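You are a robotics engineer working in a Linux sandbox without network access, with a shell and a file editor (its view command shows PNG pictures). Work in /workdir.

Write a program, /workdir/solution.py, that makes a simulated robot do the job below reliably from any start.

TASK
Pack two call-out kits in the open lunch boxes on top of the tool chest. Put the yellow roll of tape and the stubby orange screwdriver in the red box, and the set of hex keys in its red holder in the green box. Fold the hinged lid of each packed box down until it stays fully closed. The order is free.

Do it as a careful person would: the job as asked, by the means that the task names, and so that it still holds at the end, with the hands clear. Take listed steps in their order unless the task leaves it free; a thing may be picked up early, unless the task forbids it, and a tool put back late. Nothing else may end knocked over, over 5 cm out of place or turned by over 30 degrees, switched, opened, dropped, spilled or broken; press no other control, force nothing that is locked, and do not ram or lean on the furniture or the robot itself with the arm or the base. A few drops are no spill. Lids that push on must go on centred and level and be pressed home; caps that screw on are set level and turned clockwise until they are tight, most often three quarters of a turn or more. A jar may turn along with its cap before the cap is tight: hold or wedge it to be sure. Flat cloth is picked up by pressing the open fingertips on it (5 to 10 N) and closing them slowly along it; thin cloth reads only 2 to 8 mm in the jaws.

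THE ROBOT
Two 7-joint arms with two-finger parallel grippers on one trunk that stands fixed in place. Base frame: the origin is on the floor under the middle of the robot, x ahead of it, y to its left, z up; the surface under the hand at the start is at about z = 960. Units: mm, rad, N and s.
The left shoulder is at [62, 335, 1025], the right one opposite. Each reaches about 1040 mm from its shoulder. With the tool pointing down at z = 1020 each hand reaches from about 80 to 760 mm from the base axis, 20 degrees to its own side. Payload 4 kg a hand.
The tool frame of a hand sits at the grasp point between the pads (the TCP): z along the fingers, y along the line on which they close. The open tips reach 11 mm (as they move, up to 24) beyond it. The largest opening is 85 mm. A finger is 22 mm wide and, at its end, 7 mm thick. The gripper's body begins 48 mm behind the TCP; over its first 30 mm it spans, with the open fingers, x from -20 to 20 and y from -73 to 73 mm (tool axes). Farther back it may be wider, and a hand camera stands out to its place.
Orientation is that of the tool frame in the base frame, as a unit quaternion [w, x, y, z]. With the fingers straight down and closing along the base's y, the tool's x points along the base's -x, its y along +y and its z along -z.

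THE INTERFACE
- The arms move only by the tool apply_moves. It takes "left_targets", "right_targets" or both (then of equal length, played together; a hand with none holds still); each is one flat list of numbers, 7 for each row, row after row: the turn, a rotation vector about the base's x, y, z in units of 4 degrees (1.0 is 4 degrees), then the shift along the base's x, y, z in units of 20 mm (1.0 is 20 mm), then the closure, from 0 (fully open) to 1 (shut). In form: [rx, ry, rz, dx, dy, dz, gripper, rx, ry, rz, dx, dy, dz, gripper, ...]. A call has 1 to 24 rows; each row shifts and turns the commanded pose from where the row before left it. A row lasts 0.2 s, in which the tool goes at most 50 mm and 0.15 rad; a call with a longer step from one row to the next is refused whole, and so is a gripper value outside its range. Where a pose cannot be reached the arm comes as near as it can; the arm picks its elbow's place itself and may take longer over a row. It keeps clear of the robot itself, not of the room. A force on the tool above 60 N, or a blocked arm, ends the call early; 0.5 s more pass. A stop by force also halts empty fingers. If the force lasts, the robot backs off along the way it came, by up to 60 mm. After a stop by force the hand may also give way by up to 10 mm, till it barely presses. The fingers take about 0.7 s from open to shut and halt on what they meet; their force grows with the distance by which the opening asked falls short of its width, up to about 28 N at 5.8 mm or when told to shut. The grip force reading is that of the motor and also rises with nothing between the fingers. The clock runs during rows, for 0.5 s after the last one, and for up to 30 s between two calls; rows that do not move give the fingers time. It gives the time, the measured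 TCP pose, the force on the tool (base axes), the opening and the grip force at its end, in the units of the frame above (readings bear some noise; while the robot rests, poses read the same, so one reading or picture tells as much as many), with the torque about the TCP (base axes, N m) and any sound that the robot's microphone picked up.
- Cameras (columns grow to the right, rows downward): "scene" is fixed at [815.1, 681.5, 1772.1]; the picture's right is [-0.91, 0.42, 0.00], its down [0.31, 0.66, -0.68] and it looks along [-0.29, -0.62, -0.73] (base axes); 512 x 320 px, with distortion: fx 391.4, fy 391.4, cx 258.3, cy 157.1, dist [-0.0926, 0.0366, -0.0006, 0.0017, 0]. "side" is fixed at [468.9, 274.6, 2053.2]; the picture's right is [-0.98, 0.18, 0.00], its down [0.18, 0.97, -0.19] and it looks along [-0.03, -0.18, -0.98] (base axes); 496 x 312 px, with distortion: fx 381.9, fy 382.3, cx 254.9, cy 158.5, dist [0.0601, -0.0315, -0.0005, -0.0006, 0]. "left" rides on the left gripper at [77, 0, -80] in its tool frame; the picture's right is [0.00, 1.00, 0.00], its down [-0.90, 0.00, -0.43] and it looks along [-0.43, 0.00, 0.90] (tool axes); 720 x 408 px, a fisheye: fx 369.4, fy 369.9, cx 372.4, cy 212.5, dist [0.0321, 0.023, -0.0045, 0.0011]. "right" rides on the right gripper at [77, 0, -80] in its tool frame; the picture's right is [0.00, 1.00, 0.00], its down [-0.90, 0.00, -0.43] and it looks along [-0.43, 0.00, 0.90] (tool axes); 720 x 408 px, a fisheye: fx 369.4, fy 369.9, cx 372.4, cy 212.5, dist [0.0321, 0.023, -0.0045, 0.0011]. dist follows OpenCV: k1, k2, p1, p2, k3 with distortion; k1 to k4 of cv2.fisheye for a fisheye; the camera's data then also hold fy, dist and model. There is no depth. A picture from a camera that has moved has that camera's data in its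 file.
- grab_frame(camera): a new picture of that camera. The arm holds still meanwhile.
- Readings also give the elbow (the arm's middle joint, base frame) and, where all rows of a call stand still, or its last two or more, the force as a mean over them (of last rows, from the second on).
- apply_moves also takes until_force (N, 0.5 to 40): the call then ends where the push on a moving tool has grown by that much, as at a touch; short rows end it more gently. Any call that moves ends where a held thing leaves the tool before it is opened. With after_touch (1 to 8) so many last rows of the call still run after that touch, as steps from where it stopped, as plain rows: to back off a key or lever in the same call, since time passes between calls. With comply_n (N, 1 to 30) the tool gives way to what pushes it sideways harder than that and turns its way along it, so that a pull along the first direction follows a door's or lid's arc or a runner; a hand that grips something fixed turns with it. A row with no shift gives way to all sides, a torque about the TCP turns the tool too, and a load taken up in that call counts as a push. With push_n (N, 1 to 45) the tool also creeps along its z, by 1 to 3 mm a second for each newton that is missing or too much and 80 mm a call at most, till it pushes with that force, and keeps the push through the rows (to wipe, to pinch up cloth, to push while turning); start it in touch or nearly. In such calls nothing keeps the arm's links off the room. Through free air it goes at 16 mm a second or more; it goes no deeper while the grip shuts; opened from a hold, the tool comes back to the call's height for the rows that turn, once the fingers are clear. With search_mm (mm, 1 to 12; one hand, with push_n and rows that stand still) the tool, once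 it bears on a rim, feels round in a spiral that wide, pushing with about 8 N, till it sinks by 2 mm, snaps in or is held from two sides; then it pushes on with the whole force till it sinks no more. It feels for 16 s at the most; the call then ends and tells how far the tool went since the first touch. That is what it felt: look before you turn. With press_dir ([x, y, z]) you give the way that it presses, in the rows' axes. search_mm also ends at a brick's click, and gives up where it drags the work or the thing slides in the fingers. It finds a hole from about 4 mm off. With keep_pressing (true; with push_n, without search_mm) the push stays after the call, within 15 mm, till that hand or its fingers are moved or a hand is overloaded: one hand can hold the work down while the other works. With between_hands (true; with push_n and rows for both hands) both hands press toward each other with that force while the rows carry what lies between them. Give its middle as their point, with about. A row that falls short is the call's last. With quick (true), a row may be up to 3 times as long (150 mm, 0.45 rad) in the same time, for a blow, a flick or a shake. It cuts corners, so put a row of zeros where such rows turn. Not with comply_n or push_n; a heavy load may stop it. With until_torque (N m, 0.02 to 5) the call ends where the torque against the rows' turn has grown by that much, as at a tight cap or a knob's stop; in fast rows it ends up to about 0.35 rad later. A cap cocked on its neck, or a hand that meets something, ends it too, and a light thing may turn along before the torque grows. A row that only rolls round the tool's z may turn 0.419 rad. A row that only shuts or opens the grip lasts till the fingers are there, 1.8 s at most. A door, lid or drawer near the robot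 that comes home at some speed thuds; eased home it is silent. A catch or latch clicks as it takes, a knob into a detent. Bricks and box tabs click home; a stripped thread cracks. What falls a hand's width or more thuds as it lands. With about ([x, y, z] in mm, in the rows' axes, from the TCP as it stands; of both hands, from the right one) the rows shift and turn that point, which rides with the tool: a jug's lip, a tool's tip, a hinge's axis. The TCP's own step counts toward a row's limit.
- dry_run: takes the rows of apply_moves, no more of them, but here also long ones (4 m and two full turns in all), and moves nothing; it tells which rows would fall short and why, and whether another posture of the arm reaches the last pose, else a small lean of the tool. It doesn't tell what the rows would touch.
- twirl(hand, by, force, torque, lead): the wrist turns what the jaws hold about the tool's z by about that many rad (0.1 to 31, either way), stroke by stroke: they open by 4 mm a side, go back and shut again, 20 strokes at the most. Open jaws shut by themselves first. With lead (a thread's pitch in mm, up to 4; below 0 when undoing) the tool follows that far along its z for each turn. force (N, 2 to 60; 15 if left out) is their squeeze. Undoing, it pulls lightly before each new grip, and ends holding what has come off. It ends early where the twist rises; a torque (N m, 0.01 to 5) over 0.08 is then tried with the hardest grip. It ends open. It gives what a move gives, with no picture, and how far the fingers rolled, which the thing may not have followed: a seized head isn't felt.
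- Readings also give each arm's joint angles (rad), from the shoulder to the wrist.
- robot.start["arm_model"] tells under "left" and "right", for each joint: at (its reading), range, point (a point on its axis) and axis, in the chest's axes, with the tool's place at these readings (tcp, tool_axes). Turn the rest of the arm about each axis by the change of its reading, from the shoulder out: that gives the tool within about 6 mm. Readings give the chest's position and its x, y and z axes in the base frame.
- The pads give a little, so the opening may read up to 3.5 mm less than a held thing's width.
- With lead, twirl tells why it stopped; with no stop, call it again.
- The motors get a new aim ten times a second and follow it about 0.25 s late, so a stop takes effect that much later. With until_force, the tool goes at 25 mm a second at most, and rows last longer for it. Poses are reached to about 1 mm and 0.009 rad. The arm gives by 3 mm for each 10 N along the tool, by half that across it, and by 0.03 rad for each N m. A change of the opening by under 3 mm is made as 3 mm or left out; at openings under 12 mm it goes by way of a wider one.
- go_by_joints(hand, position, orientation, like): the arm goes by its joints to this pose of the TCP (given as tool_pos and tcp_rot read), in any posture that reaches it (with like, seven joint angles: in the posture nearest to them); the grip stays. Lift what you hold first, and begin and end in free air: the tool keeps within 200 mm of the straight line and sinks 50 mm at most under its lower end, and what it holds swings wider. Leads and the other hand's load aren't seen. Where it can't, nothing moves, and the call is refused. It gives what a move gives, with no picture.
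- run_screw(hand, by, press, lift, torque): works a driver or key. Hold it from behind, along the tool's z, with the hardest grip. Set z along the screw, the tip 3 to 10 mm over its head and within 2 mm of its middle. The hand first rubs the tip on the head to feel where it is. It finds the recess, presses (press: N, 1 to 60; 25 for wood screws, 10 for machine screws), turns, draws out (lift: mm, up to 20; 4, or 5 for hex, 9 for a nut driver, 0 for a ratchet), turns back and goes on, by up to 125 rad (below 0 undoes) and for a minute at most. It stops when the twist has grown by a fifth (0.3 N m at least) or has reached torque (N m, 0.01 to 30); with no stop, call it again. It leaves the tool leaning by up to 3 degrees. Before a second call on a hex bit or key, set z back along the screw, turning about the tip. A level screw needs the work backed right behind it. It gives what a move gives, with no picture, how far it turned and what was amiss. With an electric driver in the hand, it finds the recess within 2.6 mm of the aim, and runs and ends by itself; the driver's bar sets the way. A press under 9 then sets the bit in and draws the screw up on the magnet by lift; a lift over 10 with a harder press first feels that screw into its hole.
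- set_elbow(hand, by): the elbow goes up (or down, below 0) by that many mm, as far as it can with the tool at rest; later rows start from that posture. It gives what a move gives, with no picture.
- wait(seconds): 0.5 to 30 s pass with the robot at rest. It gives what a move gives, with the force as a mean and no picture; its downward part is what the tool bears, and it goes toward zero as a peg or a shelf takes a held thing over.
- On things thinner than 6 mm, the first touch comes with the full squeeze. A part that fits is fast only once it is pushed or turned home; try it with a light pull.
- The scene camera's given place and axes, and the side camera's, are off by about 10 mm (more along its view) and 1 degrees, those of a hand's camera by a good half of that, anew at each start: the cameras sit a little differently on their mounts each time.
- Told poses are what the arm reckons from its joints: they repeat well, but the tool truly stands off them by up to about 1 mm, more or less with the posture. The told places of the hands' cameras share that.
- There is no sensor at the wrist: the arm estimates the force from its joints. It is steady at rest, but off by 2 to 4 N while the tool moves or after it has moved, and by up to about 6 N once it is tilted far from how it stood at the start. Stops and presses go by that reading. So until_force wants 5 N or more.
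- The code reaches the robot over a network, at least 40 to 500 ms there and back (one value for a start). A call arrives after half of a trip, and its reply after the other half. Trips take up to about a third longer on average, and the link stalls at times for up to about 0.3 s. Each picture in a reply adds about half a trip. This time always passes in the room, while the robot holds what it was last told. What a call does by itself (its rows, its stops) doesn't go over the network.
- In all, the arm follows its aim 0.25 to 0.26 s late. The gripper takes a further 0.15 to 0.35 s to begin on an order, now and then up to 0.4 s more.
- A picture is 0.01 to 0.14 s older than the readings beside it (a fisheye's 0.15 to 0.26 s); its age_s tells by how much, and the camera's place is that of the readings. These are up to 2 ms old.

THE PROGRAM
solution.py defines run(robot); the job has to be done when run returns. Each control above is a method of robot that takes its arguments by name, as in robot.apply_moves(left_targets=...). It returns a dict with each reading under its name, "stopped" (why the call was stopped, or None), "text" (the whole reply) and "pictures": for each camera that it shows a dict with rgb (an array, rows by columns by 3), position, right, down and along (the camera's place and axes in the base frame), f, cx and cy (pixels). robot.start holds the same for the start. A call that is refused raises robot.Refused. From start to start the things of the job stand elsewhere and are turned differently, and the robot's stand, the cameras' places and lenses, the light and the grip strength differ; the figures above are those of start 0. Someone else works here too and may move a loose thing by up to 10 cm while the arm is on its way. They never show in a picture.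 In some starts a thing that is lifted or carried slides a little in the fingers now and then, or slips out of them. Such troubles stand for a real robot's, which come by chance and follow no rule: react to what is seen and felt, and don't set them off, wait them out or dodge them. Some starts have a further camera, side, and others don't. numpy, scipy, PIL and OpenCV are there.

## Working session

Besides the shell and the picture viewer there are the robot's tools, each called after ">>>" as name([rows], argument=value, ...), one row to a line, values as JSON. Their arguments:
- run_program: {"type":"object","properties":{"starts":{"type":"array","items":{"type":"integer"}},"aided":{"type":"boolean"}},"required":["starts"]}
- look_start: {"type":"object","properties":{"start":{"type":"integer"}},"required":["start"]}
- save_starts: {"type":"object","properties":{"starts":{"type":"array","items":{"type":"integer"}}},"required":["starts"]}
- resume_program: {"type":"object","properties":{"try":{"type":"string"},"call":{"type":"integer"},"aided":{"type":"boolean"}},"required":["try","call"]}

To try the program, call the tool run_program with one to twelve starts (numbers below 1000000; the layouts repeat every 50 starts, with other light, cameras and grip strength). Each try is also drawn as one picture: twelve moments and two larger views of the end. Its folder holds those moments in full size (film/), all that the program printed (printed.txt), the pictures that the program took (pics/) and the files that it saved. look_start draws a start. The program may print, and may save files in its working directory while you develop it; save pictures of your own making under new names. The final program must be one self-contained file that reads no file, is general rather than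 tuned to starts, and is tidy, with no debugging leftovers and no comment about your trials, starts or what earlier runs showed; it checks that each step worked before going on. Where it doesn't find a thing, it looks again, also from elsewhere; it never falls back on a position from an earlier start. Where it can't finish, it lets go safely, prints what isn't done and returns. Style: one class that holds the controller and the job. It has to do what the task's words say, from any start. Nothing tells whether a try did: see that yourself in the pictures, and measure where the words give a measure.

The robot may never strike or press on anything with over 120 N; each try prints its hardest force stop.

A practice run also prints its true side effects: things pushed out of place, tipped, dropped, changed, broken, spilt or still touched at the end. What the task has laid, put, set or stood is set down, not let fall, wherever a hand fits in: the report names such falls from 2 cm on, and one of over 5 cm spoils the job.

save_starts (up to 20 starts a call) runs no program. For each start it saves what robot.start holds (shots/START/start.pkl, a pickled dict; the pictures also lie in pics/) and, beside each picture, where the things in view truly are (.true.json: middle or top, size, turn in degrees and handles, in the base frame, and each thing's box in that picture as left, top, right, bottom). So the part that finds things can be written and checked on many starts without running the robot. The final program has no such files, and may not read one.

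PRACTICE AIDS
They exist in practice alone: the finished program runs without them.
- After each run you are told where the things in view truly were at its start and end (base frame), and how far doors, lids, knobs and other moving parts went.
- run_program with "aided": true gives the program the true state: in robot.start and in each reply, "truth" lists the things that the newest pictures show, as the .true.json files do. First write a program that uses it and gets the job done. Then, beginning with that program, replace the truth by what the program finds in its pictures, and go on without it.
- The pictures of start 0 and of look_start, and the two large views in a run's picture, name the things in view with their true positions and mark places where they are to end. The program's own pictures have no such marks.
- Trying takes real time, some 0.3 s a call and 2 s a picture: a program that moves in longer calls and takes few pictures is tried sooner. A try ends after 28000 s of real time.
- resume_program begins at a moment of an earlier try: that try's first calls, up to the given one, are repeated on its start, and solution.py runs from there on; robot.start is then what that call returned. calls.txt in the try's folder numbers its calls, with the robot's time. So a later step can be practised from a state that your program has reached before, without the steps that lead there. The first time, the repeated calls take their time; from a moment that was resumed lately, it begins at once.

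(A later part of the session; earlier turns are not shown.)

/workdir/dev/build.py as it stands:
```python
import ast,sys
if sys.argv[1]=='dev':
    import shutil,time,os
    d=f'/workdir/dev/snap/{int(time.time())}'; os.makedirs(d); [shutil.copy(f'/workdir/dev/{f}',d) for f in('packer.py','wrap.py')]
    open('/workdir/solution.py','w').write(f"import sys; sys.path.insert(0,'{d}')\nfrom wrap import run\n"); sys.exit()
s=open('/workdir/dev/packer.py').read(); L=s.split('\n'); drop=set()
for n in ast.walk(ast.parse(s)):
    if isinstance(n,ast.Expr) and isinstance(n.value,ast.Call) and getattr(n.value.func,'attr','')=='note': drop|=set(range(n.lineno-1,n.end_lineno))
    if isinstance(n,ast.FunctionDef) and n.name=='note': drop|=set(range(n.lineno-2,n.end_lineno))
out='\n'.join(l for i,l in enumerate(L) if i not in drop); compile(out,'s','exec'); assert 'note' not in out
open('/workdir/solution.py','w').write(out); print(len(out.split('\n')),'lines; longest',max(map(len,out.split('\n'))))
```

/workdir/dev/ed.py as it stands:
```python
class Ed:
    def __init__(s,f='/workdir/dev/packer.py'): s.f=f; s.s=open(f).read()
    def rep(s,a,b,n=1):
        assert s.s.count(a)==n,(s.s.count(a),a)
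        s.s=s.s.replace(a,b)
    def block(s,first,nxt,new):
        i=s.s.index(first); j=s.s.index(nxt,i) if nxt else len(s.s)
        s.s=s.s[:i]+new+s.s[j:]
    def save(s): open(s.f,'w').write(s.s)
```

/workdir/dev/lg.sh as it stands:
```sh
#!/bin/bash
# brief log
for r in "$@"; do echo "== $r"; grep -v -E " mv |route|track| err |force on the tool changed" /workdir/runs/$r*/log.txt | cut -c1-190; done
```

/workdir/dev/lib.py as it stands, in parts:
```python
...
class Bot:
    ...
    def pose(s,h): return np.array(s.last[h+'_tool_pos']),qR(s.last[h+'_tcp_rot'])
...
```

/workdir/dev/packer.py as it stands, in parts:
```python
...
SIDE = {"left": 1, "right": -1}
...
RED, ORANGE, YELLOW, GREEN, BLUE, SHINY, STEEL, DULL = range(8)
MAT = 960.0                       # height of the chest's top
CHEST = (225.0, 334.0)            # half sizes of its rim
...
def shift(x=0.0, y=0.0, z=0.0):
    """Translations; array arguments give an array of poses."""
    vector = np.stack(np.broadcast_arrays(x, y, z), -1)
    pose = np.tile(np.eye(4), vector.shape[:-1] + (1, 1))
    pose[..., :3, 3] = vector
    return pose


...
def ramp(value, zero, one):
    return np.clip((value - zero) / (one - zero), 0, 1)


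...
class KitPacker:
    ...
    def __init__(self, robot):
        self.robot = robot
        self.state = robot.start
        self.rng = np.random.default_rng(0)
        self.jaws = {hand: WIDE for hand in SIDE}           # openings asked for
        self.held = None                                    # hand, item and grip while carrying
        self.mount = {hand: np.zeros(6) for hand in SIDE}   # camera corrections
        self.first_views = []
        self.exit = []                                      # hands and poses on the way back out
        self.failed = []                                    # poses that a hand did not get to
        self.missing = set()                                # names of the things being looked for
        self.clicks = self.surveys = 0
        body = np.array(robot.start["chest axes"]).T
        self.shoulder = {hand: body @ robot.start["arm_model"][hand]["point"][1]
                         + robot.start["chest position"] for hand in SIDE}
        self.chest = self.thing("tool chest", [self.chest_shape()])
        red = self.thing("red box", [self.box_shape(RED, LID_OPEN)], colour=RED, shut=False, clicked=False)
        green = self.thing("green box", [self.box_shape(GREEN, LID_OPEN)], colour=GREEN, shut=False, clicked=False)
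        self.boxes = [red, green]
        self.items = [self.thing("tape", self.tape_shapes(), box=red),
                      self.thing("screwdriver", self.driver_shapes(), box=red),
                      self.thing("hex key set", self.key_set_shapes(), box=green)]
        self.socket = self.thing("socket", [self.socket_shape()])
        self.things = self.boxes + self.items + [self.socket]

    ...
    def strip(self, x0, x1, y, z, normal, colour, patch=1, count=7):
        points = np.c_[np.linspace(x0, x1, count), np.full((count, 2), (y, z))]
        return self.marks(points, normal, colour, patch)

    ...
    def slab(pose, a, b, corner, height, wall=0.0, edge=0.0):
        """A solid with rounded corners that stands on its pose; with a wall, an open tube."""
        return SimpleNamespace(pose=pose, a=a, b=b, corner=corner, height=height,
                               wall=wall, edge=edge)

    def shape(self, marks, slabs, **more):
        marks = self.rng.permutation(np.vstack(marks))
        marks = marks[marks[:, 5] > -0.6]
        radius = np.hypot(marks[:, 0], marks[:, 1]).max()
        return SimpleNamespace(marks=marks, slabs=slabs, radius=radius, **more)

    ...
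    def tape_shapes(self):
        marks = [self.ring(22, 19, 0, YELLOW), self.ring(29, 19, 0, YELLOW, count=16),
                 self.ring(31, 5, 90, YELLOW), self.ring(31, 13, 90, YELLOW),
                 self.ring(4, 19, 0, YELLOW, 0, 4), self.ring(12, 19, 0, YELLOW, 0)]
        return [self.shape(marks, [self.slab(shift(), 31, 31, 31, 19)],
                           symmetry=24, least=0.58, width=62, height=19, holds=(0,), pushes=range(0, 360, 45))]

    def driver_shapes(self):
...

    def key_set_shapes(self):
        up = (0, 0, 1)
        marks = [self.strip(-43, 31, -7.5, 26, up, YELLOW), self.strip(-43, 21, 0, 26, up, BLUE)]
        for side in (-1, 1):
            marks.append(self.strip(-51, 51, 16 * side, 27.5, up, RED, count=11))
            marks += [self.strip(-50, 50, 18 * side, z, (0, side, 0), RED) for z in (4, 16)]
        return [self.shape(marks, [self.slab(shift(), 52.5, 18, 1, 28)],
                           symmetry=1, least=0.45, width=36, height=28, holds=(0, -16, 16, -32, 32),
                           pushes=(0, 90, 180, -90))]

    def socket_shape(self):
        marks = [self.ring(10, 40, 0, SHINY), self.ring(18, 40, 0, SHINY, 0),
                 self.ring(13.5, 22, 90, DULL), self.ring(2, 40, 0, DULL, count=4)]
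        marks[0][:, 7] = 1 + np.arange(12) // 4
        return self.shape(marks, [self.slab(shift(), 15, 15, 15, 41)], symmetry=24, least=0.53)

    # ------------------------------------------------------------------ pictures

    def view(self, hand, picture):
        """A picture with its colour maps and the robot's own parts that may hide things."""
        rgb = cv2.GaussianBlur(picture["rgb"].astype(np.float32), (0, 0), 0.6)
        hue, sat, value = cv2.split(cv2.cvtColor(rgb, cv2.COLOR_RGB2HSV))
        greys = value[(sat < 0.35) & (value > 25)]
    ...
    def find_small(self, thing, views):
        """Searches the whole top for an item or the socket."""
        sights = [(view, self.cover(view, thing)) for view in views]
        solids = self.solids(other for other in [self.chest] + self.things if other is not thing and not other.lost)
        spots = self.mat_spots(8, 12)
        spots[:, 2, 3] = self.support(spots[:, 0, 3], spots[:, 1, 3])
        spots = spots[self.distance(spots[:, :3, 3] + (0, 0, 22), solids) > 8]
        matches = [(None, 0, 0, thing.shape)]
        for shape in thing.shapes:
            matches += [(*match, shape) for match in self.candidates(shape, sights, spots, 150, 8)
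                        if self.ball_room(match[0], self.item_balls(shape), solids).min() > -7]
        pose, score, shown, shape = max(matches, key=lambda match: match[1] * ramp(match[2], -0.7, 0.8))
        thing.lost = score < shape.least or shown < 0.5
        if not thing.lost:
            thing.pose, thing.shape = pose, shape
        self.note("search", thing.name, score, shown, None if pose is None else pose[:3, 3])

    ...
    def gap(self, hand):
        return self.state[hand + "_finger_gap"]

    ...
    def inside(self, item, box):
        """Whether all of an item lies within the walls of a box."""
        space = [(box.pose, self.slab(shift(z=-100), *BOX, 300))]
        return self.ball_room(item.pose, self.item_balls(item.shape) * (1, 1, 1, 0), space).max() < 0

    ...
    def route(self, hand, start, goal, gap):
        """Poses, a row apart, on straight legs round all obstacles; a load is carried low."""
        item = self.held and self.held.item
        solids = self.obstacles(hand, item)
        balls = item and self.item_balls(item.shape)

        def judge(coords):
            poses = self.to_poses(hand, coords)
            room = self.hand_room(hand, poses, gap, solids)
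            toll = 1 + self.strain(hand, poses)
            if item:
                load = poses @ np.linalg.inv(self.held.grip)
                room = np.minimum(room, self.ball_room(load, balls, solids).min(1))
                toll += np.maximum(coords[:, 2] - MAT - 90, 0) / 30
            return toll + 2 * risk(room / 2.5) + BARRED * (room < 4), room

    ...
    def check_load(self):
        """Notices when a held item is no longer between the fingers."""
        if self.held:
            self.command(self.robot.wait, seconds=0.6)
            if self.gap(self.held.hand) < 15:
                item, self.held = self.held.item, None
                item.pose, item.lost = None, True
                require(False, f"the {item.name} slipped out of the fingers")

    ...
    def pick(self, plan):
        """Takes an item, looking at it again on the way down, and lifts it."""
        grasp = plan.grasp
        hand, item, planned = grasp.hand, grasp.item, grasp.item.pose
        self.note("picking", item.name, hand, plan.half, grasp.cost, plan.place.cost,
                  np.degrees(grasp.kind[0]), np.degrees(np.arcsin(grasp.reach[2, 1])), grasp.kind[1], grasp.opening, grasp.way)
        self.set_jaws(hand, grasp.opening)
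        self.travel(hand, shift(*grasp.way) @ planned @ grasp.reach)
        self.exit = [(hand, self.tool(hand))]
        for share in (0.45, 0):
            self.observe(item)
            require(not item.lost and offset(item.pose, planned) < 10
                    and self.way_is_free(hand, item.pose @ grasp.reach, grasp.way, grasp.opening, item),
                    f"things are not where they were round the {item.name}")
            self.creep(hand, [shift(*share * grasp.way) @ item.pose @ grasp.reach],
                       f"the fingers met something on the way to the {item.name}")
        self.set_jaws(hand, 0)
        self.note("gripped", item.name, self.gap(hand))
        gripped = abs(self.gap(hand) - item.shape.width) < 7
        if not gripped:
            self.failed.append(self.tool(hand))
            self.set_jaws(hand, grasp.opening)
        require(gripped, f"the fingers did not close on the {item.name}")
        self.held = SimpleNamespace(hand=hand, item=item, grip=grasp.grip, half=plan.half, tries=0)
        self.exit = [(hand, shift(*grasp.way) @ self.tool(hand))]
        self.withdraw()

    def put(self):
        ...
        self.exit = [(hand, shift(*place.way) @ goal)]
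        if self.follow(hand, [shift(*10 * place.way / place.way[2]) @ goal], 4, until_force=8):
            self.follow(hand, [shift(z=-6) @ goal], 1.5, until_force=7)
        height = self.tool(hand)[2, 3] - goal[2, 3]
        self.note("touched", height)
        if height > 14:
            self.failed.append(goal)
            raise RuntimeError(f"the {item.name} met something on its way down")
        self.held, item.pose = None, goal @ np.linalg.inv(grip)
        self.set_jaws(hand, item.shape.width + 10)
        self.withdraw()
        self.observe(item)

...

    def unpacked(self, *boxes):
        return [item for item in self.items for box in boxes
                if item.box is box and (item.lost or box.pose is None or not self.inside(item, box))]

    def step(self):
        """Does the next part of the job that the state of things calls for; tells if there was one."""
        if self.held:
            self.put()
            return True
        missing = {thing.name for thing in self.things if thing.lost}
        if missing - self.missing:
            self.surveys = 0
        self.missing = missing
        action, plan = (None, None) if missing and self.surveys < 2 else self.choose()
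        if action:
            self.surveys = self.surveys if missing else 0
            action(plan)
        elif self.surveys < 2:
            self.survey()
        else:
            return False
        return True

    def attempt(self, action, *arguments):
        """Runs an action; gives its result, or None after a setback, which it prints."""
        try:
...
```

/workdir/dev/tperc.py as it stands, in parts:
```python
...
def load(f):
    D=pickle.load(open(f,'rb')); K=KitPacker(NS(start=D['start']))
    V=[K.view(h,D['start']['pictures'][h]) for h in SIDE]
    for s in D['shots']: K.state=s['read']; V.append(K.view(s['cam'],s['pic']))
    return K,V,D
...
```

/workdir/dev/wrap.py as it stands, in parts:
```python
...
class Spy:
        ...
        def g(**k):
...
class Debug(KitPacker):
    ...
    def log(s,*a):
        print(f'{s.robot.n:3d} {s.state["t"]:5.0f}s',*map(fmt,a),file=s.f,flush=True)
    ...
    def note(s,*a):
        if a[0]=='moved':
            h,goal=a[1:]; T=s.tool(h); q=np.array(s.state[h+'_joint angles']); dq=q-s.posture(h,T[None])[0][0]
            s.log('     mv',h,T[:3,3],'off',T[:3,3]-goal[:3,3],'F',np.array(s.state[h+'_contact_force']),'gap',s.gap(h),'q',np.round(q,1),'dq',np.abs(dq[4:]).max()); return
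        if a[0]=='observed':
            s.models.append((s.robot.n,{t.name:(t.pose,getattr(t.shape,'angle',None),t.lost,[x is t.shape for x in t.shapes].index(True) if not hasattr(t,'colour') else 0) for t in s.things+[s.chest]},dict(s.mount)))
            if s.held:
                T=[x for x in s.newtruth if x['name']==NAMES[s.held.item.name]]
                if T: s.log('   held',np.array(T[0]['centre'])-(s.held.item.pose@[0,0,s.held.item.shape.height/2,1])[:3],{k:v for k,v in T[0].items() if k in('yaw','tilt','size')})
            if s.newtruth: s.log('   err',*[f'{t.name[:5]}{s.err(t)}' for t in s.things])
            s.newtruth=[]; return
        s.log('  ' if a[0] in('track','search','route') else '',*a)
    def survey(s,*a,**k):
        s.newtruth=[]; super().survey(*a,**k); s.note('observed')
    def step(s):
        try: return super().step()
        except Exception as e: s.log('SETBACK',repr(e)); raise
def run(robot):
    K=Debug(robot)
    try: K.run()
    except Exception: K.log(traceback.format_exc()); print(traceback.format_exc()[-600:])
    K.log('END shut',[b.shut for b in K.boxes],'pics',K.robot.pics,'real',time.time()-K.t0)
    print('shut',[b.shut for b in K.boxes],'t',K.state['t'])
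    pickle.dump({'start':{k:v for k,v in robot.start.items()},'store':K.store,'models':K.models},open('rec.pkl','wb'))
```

View /tmp/a.png

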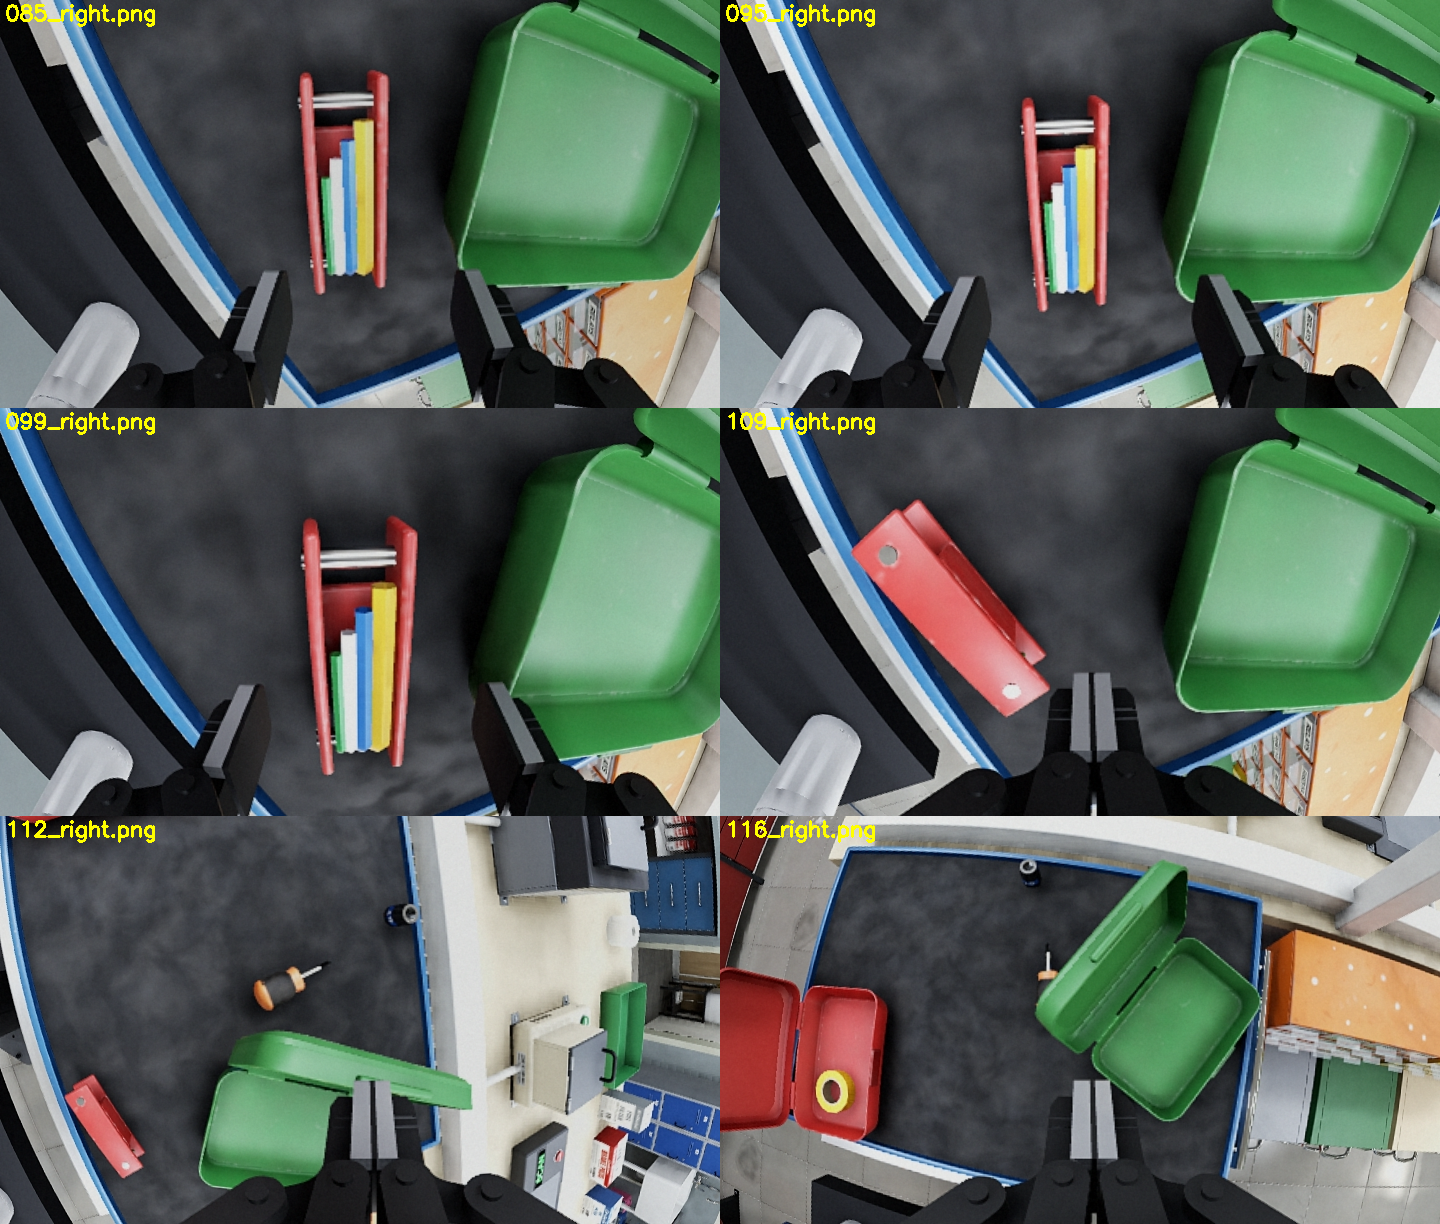

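```bash
cd /workdir/dev; python3 - <<'E'
from ed import *
e=Ed(); rep=e.rep
e.block("    def key_set_shapes(self):","    def socket_shape(",'''    def key_set_shapes(self):
        """The set with its keys on top, upside down, and on its side."""
        up, shapes = (0, 0, 1), []
        for face, width, height in (("keys", 36, 28), ("back", 36, 28), ("side", 28, 36)):
            if face == "keys":
                marks = [self.strip(-43, 31, -7.5, 26, up, YELLOW), self.strip(-43, 21, 0, 26, up, BLUE)]
            else:
                marks = [self.strip(-25, 25, y, height, up, RED, 2) for y in (-6, 6)]
                marks += [self.strip(x, x, y, height, up, RED, 0, 2) for x in (-60, 60) for y in (-8, 8)]
            for side in (-1, 1):
                edge = side * width / 2
                marks.append(self.strip(-51, 51, edge - 2 * side, height - 0.5, up, RED, count=11))
                marks += [self.strip(-50, 50, edge, z, (0, side, 0), RED) for z in (2, 2 if face == "side" else 16)]
                if face != "keys":
                    marks += [self.strip(-45, 45, edge + 6 * side, z, (0, lean * side, 0.45), RED, 0)
                              for z, lean in ((0, 0.9), (height, -0.9))]
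            shapes.append(self.shape(marks, [self.slab(shift(), 52.5, width / 2, 1, height)],
                                     symmetry=1, least=0.45 if face == "keys" else 0.7, width=width, height=height,
                                     holds=(0, -16, 16, -32, 32), pushes=(0, 90, 180, -90)))
        return shapes

''')
rep("key=lambda match: match[1] * ramp(match[2], -0.7, 0.8))","key=lambda match: (\n            match[1] * ramp(match[2], -0.7, 0.8) - match[3].least) / (1 - match[3].least))")
rep('''        gripped = abs(self.gap(hand) - item.shape.width) < 7
''','''        gripped = any(abs(self.gap(hand) - shape.width) < 7 for shape in item.shapes)
''')
rep('''                toll += np.maximum(coords[:, 2] - MAT - 90, 0) / 30
''','''                spot = (np.linalg.inv(self.chest.pose) @ load)[:, :2, 3]
                toll += np.maximum(coords[:, 2] - MAT - 90, 0) / 30 + 3 * ramp((CHEST - np.abs(spot)).min(1), 70, 0)
''')
rep("a load is carried low.","a load stays low and over the chest.")
rep('''                item.pose, item.lost = None, True
''','''                item.pose, item.lost, item.dropped = None, True, True
''')
rep("self.tape_shapes(), box=red)","self.tape_shapes(), box=red, dropped=False)")
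rep("self.driver_shapes(), box=red)","self.driver_shapes(), box=red, dropped=False)")
rep("self.key_set_shapes(), box=green)","self.key_set_shapes(), box=green, dropped=False)")
rep("        self.held, item.pose = None, goal @ np.linalg.inv(grip)\n","        self.held, item.pose, item.dropped = None, goal @ np.linalg.inv(grip), False\n")
rep('''    def unpacked(self, *boxes):
        return [item for item in self.items for box in boxes
                if item.box is box and (item.lost or box.pose is None or not self.inside(item, box))]''','''    def unpacked(self, *boxes):
        """The items for these boxes that are not in them, or that fell in rather than being set down."""
        return [item for item in self.items for box in boxes if item.box is box
                and (item.lost or item.dropped or box.pose is None or not self.inside(item, box))]''')
rep('''            self.survey()
        else:
            return False
''','''            self.survey()
        elif any(item.dropped for item in self.items):
            for item in self.items:     # what fell into its box and cannot be taken up again stays there
                item.dropped = False
        else:
            return False
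''')
e.save()
e=Ed('/workdir/dev/wrap.py')
e.rep("        s.log('  ' if a[0] in","        if a[0]=='search': a=a+([ [x is t.shape for x in t.shapes].index(True) for t in s.items if t.name==a[1]],)\n        s.log('  ' if a[0] in")
e.rep("    def step(s):","""    def check_load(s):
        if s.held: s.log('   load at',s.held.item.pose[:3,3],'gap',s.gap(s.held.hand))
        super().check_load()
    def step(s):""")
e.save()
E
sed -i 's/| err |/| err |load at .* gap [3-6]|/' lg.sh; python3 build.py dev
```

```text
(no output)
```

>>> run_program(starts=[104,100,102,103], aided=true)

```text
start 104: the program ran to its end; ended at 292 s after 140 calls; force stops 0; side effects: none; picture: runs/014_start104/film.png
truly, at the start (base frame, mm): insulating tape middle [449.0, -19.0, 969.0], turned 43.0 degrees; lunch box middle [495.0, 229.0, 981.0], turned 4.0 degrees; stubby screwdriver middle [663.0, -54.0, 976.0], turned 14.0 degrees; lunch box lid middle [486.0, 340.0, 1070.0], turned to 105.0 degrees (shut 0.0, open 105.0); hex key set middle [450.0, -231.0, 974.0], turned 70.0 degrees; lunch box middle [623.0, -229.0, 981.0], turned -29.0 degrees; second lunch box lid middle [677.0, -131.0, 1070.0], turned to 105.0 degrees (shut 0.0, open 105.0); top tool chest drawer middle [511.0, 0.0, 872.0], slid to 0.0 (shut 0.0, open 375.0)
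truly, at the end (base frame, mm): insulating tape middle [449.0, 238.0, 973.0], turned 3.0 degrees; lunch box middle [495.0, 229.0, 981.0], turned 5.0 degrees; stubby screwdriver middle [538.0, 245.0, 980.0], turned 51.0 degrees; lunch box lid middle [496.0, 227.0, 1027.0], turned to -0.0 degrees (shut 0.0, open 105.0); hex key set middle [624.0, -230.0, 978.0], turned -29.0 degrees; lunch box middle [623.0, -229.0, 981.0], turned -29.0 degrees; second lunch box lid middle [622.0, -231.0, 1027.0], turned to -0.0 degrees (shut 0.0, open 105.0)
truly, parts that move: lunch box lid turns from 0 (shut) to 105 (open) degrees: 105 at the start, -0 to 105 on the way, -0 at the end; second lunch box lid turns from 0 (shut) to 105 (open) degrees: 105 at the start, -0 to 105 on the way, -0 at the end; top tool chest drawer slides from 0 (shut) to 375 (open) mm: 0 at the start, 0 to 0 on the way, 0 at the end; top left relay cabinet drawer slides from 0 (shut) to 125 (open) mm: 0 at the start, 0 to 0 on the way, 0 at the end; second left relay cabinet drawer slides from 0 (shut) to 125 (open) mm: 0 at the start, 0 to 0 on the way, 0 at the end; top second relay cabinet drawer slides from 0 (shut) to 125 (open) mm: 0 at the start, 0 to 0 on the way, 0 at the end; second second relay cabinet drawer slides from 0 (shut) to 125 (open) mm: 0 at the start, 0 to 0 on the way, 0 at the end; third left relay cabinet drawer slides from 0 (shut) to 125 (open) mm: 0 at the start, 0 to 0 on the way, 0 at the end
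Both kits are packed and shut.
shut [True, True] t 291.5

start 100: the program ran to its end; ended at 319 s after 170 calls; force stops 0; side effects: none; picture: runs/014_start100/film.png
truly, at the start (base frame, mm): insulating tape middle [419.0, 58.0, 969.0], turned -31.0 degrees; lunch box middle [638.0, 273.0, 981.0], turned -125.0 degrees; stubby screwdriver middle [531.0, 113.0, 976.0], turned -180.0 degrees; lunch box lid middle [730.0, 209.0, 1070.0], turned to 105.0 degrees (shut 0.0, open 105.0); hex key set middle [470.0, -104.0, 974.0], turned 169.0 degrees; lunch box middle [679.0, -81.0, 981.0], turned -134.0 degrees; second lunch box lid middle [760.0, -158.0, 1070.0], turned to 105.0 degrees (shut 0.0, open 105.0); top tool chest drawer middle [511.0, 50.0, 872.0], slid to 0.0 (shut 0.0, open 375.0)
truly, at the end (base frame, mm): insulating tape middle [619.0, 229.0, 973.0], turned -98.0 degrees; lunch box middle [638.0, 273.0, 981.0], turned -125.0 degrees; stubby screwdriver middle [654.0, 312.0, 980.0], turned 101.0 degrees; lunch box lid middle [636.0, 275.0, 1027.0], turned to -0.0 degrees (shut 0.0, open 105.0); hex key set middle [670.0, -89.0, 978.0], turned -134.0 degrees; lunch box middle [679.0, -81.0, 981.0], turned -134.0 degrees; second lunch box lid middle [677.0, -79.0, 1027.0], turned to -0.0 degrees (shut 0.0, open 105.0)
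truly, parts that move: lunch box lid turns from 0 (shut) to 105 (open) degrees: 105 at the start, -0 to 105 on the way, -0 at the end; second lunch box lid turns from 0 (shut) to 105 (open) degrees: 105 at the start, -0 to 105 on the way, -0 at the end; top tool chest drawer slides from 0 (shut) to 375 (open) mm: 0 at the start, 0 to 0 on the way, 0 at the end; second tool chest drawer slides from 0 (shut) to 375 (open) mm: 0 at the start, 0 to 0 on the way, 0 at the end; third tool chest drawer slides from 0 (shut) to 375 (open) mm: 0 at the start, 0 to 0 on the way, 0 at the end; fourth tool chest drawer slides from 0 (shut) to 375 (open) mm: 0 at the start, 0 to 0 on the way, 0 at the end; top left relay cabinet drawer slides from 0 (shut) to 125 (open) mm: 0 at the start, 0 to 0 on the way, 0 at the end; second left relay cabinet drawer slides from 0 (shut) to 125 (open) mm: 0 at the start, 0 to 0 on the way, 0 at the end
Setback: things are not where they were round the tape.
Both kits are packed and shut.
shut [True, True] t 319.4

start 102: the program ran to its end; ended at 274 s after 138 calls; force stops 0; side effects: none; picture: runs/014_start102/film.png
truly, at the start (base frame, mm): insulating tape middle [581.0, 297.0, 969.0], turned 73.0 degrees; lunch box middle [775.0, 134.0, 981.0], turned -7.0 degrees; stubby screwdriver middle [575.0, -46.0, 976.0], turned 88.0 degrees; lunch box lid middle [789.0, 245.0, 1070.0], turned to 105.0 degrees (shut 0.0, open 105.0); hex key set middle [478.0, -139.0, 974.0], turned -86.0 degrees; lunch box middle [753.0, -123.0, 981.0], turned 180.0 degrees; second lunch box lid middle [752.0, -235.0, 1070.0], turned to 105.0 degrees (shut 0.0, open 105.0)
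truly, at the end (base frame, mm): insulating tape middle [816.0, 117.0, 973.0], turned -9.0 degrees; lunch box middle [775.0, 134.0, 981.0], turned -7.0 degrees; stubby screwdriver middle [728.0, 141.0, 980.0], turned 128.0 degrees; lunch box lid middle [775.0, 131.0, 1027.0], turned to -0.0 degrees (shut 0.0, open 105.0); hex key set middle [752.0, -123.0, 978.0], turned 180.0 degrees; lunch box middle [754.0, -123.0, 981.0], turned 180.0 degrees; second lunch box lid middle [754.0, -120.0, 1027.0], turned to -0.0 degrees (shut 0.0, open 105.0)
truly, parts that move: lunch box lid turns from 0 (shut) to 105 (open) degrees: 105 at the start, -0 to 105 on the way, -0 at the end; second lunch box lid turns from 0 (shut) to 105 (open) degrees: 105 at the start, -0 to 105 on the way, -0 at the end; top tool chest drawer slides from 0 (shut) to 375 (open) mm: 0 at the start, 0 to 0 on the way, 0 at the end; second tool chest drawer slides from 0 (shut) to 375 (open) mm: 0 at the start, 0 to 0 on the way, 0 at the end; third tool chest drawer slides from 0 (shut) to 375 (open) mm: 0 at the start, 0 to 0 on the way, 0 at the end; top left relay cabinet drawer slides from 0 (shut) to 125 (open) mm: 0 at the start, 0 to 0 on the way, 0 at the end; top second relay cabinet drawer slides from 0 (shut) to 125 (open) mm: 0 at the start, 0 to 0 on the way, 0 at the end; top third relay cabinet drawer slides from 0 (shut) to 125 (open) mm: 0 at the start, 0 to 0 on the way, 0 at the end
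Both kits are packed and shut.
shut [True, True] t 273.8

start 103: the program ran to its end; ended at 261 s after 137 calls; force stops 0; side effects: none; picture: runs/014_start103/film.png
truly, at the start (base frame, mm): insulating tape middle [732.0, 241.0, 969.0], turned 30.0 degrees; lunch box middle [758.0, 61.0, 981.0], turned -3.0 degrees; stubby screwdriver middle [580.0, -41.0, 976.0], turned -138.0 degrees; lunch box lid middle [764.0, 173.0, 1070.0], turned to 105.0 degrees (shut 0.0, open 105.0); hex key set middle [515.0, -225.0, 974.0], turned 145.0 degrees; lunch box middle [774.0, -191.0, 981.0], turned 153.0 degrees; second lunch box lid middle [722.0, -290.0, 1070.0], turned to 105.0 degrees (shut 0.0, open 105.0); top tool chest drawer middle [561.0, -50.0, 872.0], slid to 0.0 (shut 0.0, open 375.0)
truly, at the end (base frame, mm): insulating tape middle [803.0, 47.0, 973.0], turned 87.0 degrees; lunch box middle [758.0, 61.0, 981.0], turned -3.0 degrees; stubby screwdriver middle [711.0, 53.0, 980.0], turned -140.0 degrees; lunch box lid middle [758.0, 58.0, 1027.0], turned to -0.0 degrees (shut 0.0, open 105.0); hex key set middle [765.0, -187.0, 978.0], turned 152.0 degrees; lunch box middle [774.0, -191.0, 981.0], turned 153.0 degrees; second lunch box lid middle [775.0, -189.0, 1027.0], turned to -0.0 degrees (shut 0.0, open 105.0)
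truly, parts that move: lunch box lid turns from 0 (shut) to 105 (open) degrees: 105 at the start, -0 to 105 on the way, -0 at the end; second lunch box lid turns from 0 (shut) to 105 (open) degrees: 105 at the start, -0 to 105 on the way, -0 at the end; top tool chest drawer slides from 0 (shut) to 375 (open) mm: 0 at the start, 0 to 0 on the way, 0 at the end; top left relay cabinet drawer slides from 0 (shut) to 125 (open) mm: 0 at the start, 0 to 0 on the way, 0 at the end; second left relay cabinet drawer slides from 0 (shut) to 125 (open) mm: 0 at the start, 0 to 0 on the way, 0 at the end; third left relay cabinet drawer slides from 0 (shut) to 125 (open) mm: 0 at the start, 0 to 0 on the way, 0 at the end; top second relay cabinet drawer slides from 0 (shut) to 125 (open) mm: 0 at the start, 0 to 0 on the way, 0 at the end; second second relay cabinet drawer slides from 0 (shut) to 125 (open) mm: 0 at the start, 0 to 0 on the way, 0 at the end
Both kits are packed and shut.
shut [True, True] t 261.4
```

```bash
cd /workdir/dev; cat > summ.py <<'E'
import sys,glob,re,numpy as np
for d in sorted(sum([glob.glob(f'/workdir/runs/{a}*/log.txt') for a in sys.argv[1:]],[])):
    L=open(d).read().split('\n'); g=lambda k:[l.split(k)[1].split() for l in L if k in l]
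    num=lambda s:[float(x) for x in re.findall(r'-?\d+\.?\d*',s)]
    first=[num(l.split('search')[1])[0] for l in L if ' search ' in l][:6]
    held=[np.abs(num(l.split('held')[1])[:3]).max() for l in L if '  held [' in l]; tilt=[num(l.split('tilt')[1])[0] for l in L if '  held [' in l]
    room=min(float(x[3]) for x in g(' route ')); cost=[num(l.split('picking')[1].replace('None','9'))[1:3] for l in L if ' picking ' in l]
    print(d.split('/')[3],'first',first,'srch',sum(' search ' in l for l in L),'cost',[round(sum(c),1) for c in cost],'fold',[num(l.split('folding')[1])[0] for l in L if ' folding ' in l],'held',[float(h) for h in held],tilt,'touch',[x[0] for x in g(' touched ')],'press',[x[0]+x[1][0] for x in g(' pressed ')],'room',room,L[-2].split('END')[-1][:22])
    for l in L:
        if 'SETBACK' in l or 'load at' in l and num(l)[-1]<20 or 'pushing' in l or '!!' in l and 'force on the tool changed' not in l and 'heard: click' not in l or 'Trace' in l: print('      ',l[:170])
E
python3 summ.py 014; python3 - <<'E'
from ed import *
e=Ed('/workdir/dev/wrap.py')
e.rep("def run(robot):\n","""def run(robot):
    if 'arm_model' not in robot.start or robot.start['t']>1:
        st=robot.wait(seconds=0.5)
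        for h in SIDE:
            dz=1250-st[h+'_tool_pos'][2]
            if dz>20: st=robot.apply_moves(**{h+'_targets':[0,0,0,0,0,dz/200,0]*10})
            else: st=robot.apply_moves(**{h+'_targets':[0,0,0,0,0,0,0]*4})
        st=robot.wait(seconds=0.5); st['arm_model']=pickle.load(open('/workdir/shots/0/start.pkl','rb'))['arm_model']
        st['pictures']={h:robot.grab_frame(camera=h)['pictures'][h] for h in SIDE}
        class R:
            start=st
            def __getattr__(s,n,r=robot): return getattr(r,n)
        robot=R()
""")
e.save()
E
python3 build.py dev
```

```text
014_start100 first [0.92, 0.96, 0.99, 0.91, 0.83, 0.84] srch 12 cost [0.5, 1.0, 3.4, 1.6] fold [1.61, 1.72] held [1.4, 1.5, 1.5] [1.0, 1.0, 0.0] touch ['0.24', '0.51', '0.90'] press ['2.38T', '2.03T'] room 23.72  shut [True, True] pic
       119   227s SETBACK RuntimeError('things are not where they were round the tape')
014_start102 first [0.9, 0.96, 0.76, 0.91, 0.82, 0.89] srch 6 cost [1.3, 2.4, 2.8] fold [0.99, 1.09] held [1.1, 2.1, 2.3] [0.0, 4.0, 1.0] touch ['0.21', '2.35', '0.22'] press ['2.40T', '1.20T'] room 17.52  shut [True, True] pic
014_start103 first [0.92, 0.95, 0.95, 0.93, 0.78, 0.61] srch 6 cost [0.9, 1.4, 5.8] fold [1.89, 1.02] held [1.2, 1.7, 2.1] [0.0, 0.0, 0.0] touch ['0.11', '1.61', '1.15'] press ['2.80T', '1.00T'] room 9.59  shut [True, True] pic
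014_start104 first [0.95, 0.96, 0.99, 0.89, 0.87, 0.89] srch 6 cost [1.0, 1.1, 1.7] fold [1.09, 0.84] held [2.4, 0.8, 1.4] [1.0, 0.0, 1.0] touch ['1.01', '1.34', '1.21'] press ['0.13T', '1.02T'] room 22.38  shut [True, True] pic
```

>>> resume_program(try="013_start104", call=58, aided=true)

```text
start 104: the program ran to its end; ended at 945 s after 435 calls; force stops 0; side effects: lunch box was pushed out of place; lunch box was dropped, not set down; picture: runs/015_start104/film.png
truly, at the start (base frame, mm): insulating tape middle [449.0, -19.0, 969.0], turned 43.0 degrees; lunch box middle [495.0, 229.0, 981.0], turned 4.0 degrees; stubby screwdriver middle [663.0, -54.0, 976.0], turned 14.0 degrees; lunch box lid middle [486.0, 340.0, 1070.0], turned to 105.0 degrees (shut 0.0, open 105.0); hex key set middle [450.0, -231.0, 974.0], turned 70.0 degrees; lunch box middle [623.0, -229.0, 981.0], turned -29.0 degrees; second lunch box lid middle [677.0, -131.0, 1070.0], turned to 105.0 degrees (shut 0.0, open 105.0); top tool chest drawer middle [511.0, 0.0, 872.0], slid to 0.0 (shut 0.0, open 375.0)
truly, at the end (base frame, mm): insulating tape middle [442.0, 280.0, 973.0], turned -17.0 degrees; lunch box middle [488.0, 268.0, 981.0], turned 0.0 degrees; stubby screwdriver middle [508.0, 262.0, 980.0], turned -137.0 degrees; lunch box lid middle [488.0, 265.0, 1027.0], turned to -0.0 degrees (shut 0.0, open 105.0); hex key set middle [458.0, -121.0, 974.0], turned -55.0 degrees; lunch box middle [295.0, 631.0, 21.0], turned 132.0 degrees; second lunch box lid middle [240.0, 582.0, 121.0], turned to 74.9 degrees (shut 0.0, open 105.0)
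truly, parts that move: lunch box lid turns from 0 (shut) to 105 (open) degrees: 105 at the start, -0 to 105 on the way, -0 at the end; second lunch box lid turns from 0 (shut) to 105 (open) degrees: 105 at the start, 74.9 to 105 on the way, 74.9 at the end; top tool chest drawer slides from 0 (shut) to 375 (open) mm: 0 at the start, 0 to 0 on the way, 0 at the end; second tool chest drawer slides from 0 (shut) to 375 (open) mm: 0 at the start, 0 to 0 on the way, 0 at the end; top left relay cabinet drawer slides from 0 (shut) to 125 (open) mm: 0 at the start, 0 to 0 on the way, 0 at the end; third tool chest drawer slides from 0 (shut) to 375 (open) mm: 0 at the start, 0 to 0 on the way, 0 at the end; second left relay cabinet drawer slides from 0 (shut) to 125 (open) mm: 0 at the start, 0 to 0 on the way, 0 at the end; fourth tool chest drawer slides from 0 (shut) to 375 (open) mm: 0 at the start, 0 to 0 on the way, 0 at the end
Setback: the hex key set slipped out of the fingers.
Setback: the green box is not where it was.
Setback: the green box is not where it was.
Setback: the green box is not where it was.
Setback: the green box is not where it was.
Setback: the green box is not where it was.
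Setback: the green box is not where it was.
Setback: the green box is not where it was.
Setback: the green box is not where it was.
Setback: the green box is not where it was.
Setback: the hex key set met something on its way down.
Not done: the hex key set is not in the green box; the green box is not shut.
shut [True, False] t 945.2
```

```bash
cd /workdir; dev/lg.sh 015 | head -70
```

```text
== 015
 20   164s    search red box 0.93 104.57 []
 20   164s    search green box 0.95 104.87 []
 20   164s    search tape 0.89 1.00 [448.6 236.8 963. ] [0]
 20   164s    search screwdriver 0.92 1.00 [662.9 -53.3 960. ] [0]
 20   164s    search hex key set 0.93 1.00 [ 470.1 -180.1  960. ] [0]
 20   164s    search socket 0.83 1.00 [803.5   0.5 960. ] []
 20   164s  picking hex key set right 0 1.80 0.19 0.00 9.00 0.00 68 [ 0.  0. 70.]
 32   194s  gripped hex key set 38.20
 33   194s    !! apply_moves stopped: stopped in row 8 (right hand): the held thing left the tool; the commanded pose is now the []
 33   196s    load at [ 473.3 -180.6 1030.7] gap 27.40
 34   197s SETBACK RuntimeError('the hex key set slipped out of the fingers')
 38   199s    search hex key set 0.93 0.83 [ 498.8 -188.3  960. ] [0]
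 38   199s  picking screwdriver left 0 8.19 0.59 -10.00 18.00 -25.00 68 [ 3.  11.9 32.8]
 50   222s  gripped screwdriver 34.90
 51   224s  putting screwdriver 0 0.60 [ 0.  0. 70.]
 56   236s    held [ 0.4  1.3 -0.5] {'size': [95.0, 36.0, 33.0], 'yaw': -132.0, 'tilt': 18}
 59   244s  touched 1.70
 64   249s  folding red box left 0.83 [  5.9 -28.9 -77.3]
 72   270s    !! apply_moves stopped: None ['heard: click']
 77   280s  pressing red box left 0.83
 86   301s  pressed 0.72 True 1.02
 86   301s  picking hex key set right 0 9.31 0.20 10.00 9.00 16.00 68 [-15.9  -3.4  68.1]
 98   326s  gripped hex key set 38.90
 99   328s  putting hex key set 0 0.20 [ 0.  0. 70.]
103   334s    search green box 0.65 105.24 []
103   334s    held [-0.4  2.8  0.9] {'size': [105.0, 36.0, 28.0], 'yaw': -29.0, 'tilt': 1}
103   334s SETBACK RuntimeError('the green box is not where it was')
106   337s    search green box 0.65 105.24 []
106   337s    held [-0.4  2.8  1. ] {'size': [105.0, 36.0, 28.0], 'yaw': -29.0, 'tilt': 1}
106   337s  putting hex key set None 0.55 [ 0.  0. 70.]
110   346s    search green box 0.65 105.24 []
110   346s    held [-2.  -0.9  1.7] {'size': [105.0, 36.0, 28.0], 'yaw': 61.0, 'tilt': 1}
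113   356s  touched 4.27
118   361s    search green box 0.78 104.86 []
118   361s  picking hex key set right 0 8.15 0.17 0.00 18.00 0.00 68 [-18.9  10.5  66.6]
129   384s  gripped hex key set 38.90
130   386s  putting hex key set 0 0.17 [ 0.  0. 70.]
134   391s    search green box 0.65 104.90 []
134   391s    held [1.9 1.  4. ] {'size': [105.0, 36.0, 28.0], 'yaw': -14.0, 'tilt': 1}
134   391s SETBACK RuntimeError('the green box is not where it was')
137   395s    search green box 0.65 104.90 []
137   395s    held [1.8 0.9 4.2] {'size': [105.0, 36.0, 28.0], 'yaw': -14.0, 'tilt': 1}
137   395s  putting hex key set None 0.90 [ 0.  0. 70.]
141   404s    search green box 0.65 104.90 []
141   404s    held [-1.1  2.3  4.8] {'size': [105.0, 36.0, 28.0], 'yaw': 90.0, 'tilt': 1}
144   413s  touched 7.77
149   419s    search green box 0.80 105.26 []
149   419s  picking hex key set left 0 8.19 0.21 0.00 -9.00 0.00 68 [-11.    0.   69.1]
161   449s  gripped hex key set 38.90
162   451s  putting hex key set 0 0.21 [ 0.  0. 70.]
166   456s    search green box 0.65 105.21 []
166   456s    held [-0.7 -4.7  2.6] {'size': [105.0, 36.0, 28.0], 'yaw': 161.0, 'tilt': 2}
166   456s SETBACK RuntimeError('the green box is not where it was')
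169   459s    search green box 0.65 105.21 []
169   459s    held [ 0.2 -4.9  2.7] {'size': [105.0, 36.0, 28.0], 'yaw': 161.0, 'tilt': 2}
169   459s  putting hex key set None 1.64 [ 0.  0. 70.]
173   466s    search green box 0.65 105.21 []
173   466s    held [-1.1 -1.1  1.9] {'size': [105.0, 36.0, 28.0], 'yaw': 122.0, 'tilt': 1}
176   476s  touched 2.53
181   481s    search green box 0.65 105.21 []
200   517s    search green box 0.94 104.96 []
200   517s  picking hex key set right 0 8.32 0.12 0.00 9.00 0.00 68 [-9.4 -5.6 69.1]
212   546s  gripped hex key set 38.90
213   548s  putting hex key set 0 0.12 [ 0.  0. 70.]
217   554s    search green box 0.65 105.07 []
217   554s    held [2.7 3.  2.1] {'size': [105.0, 36.0, 28.0], 'yaw': 31.0, 'tilt': 1}
217   554s SETBACK RuntimeError('the green box is not where it was')
220   558s    search green box 0.65 105.07 []
220   558s    held [2.7 3.  2.2] {'size': [105.0, 36.0, 28.0], 'yaw': 31.0, 'tilt': 1}
```

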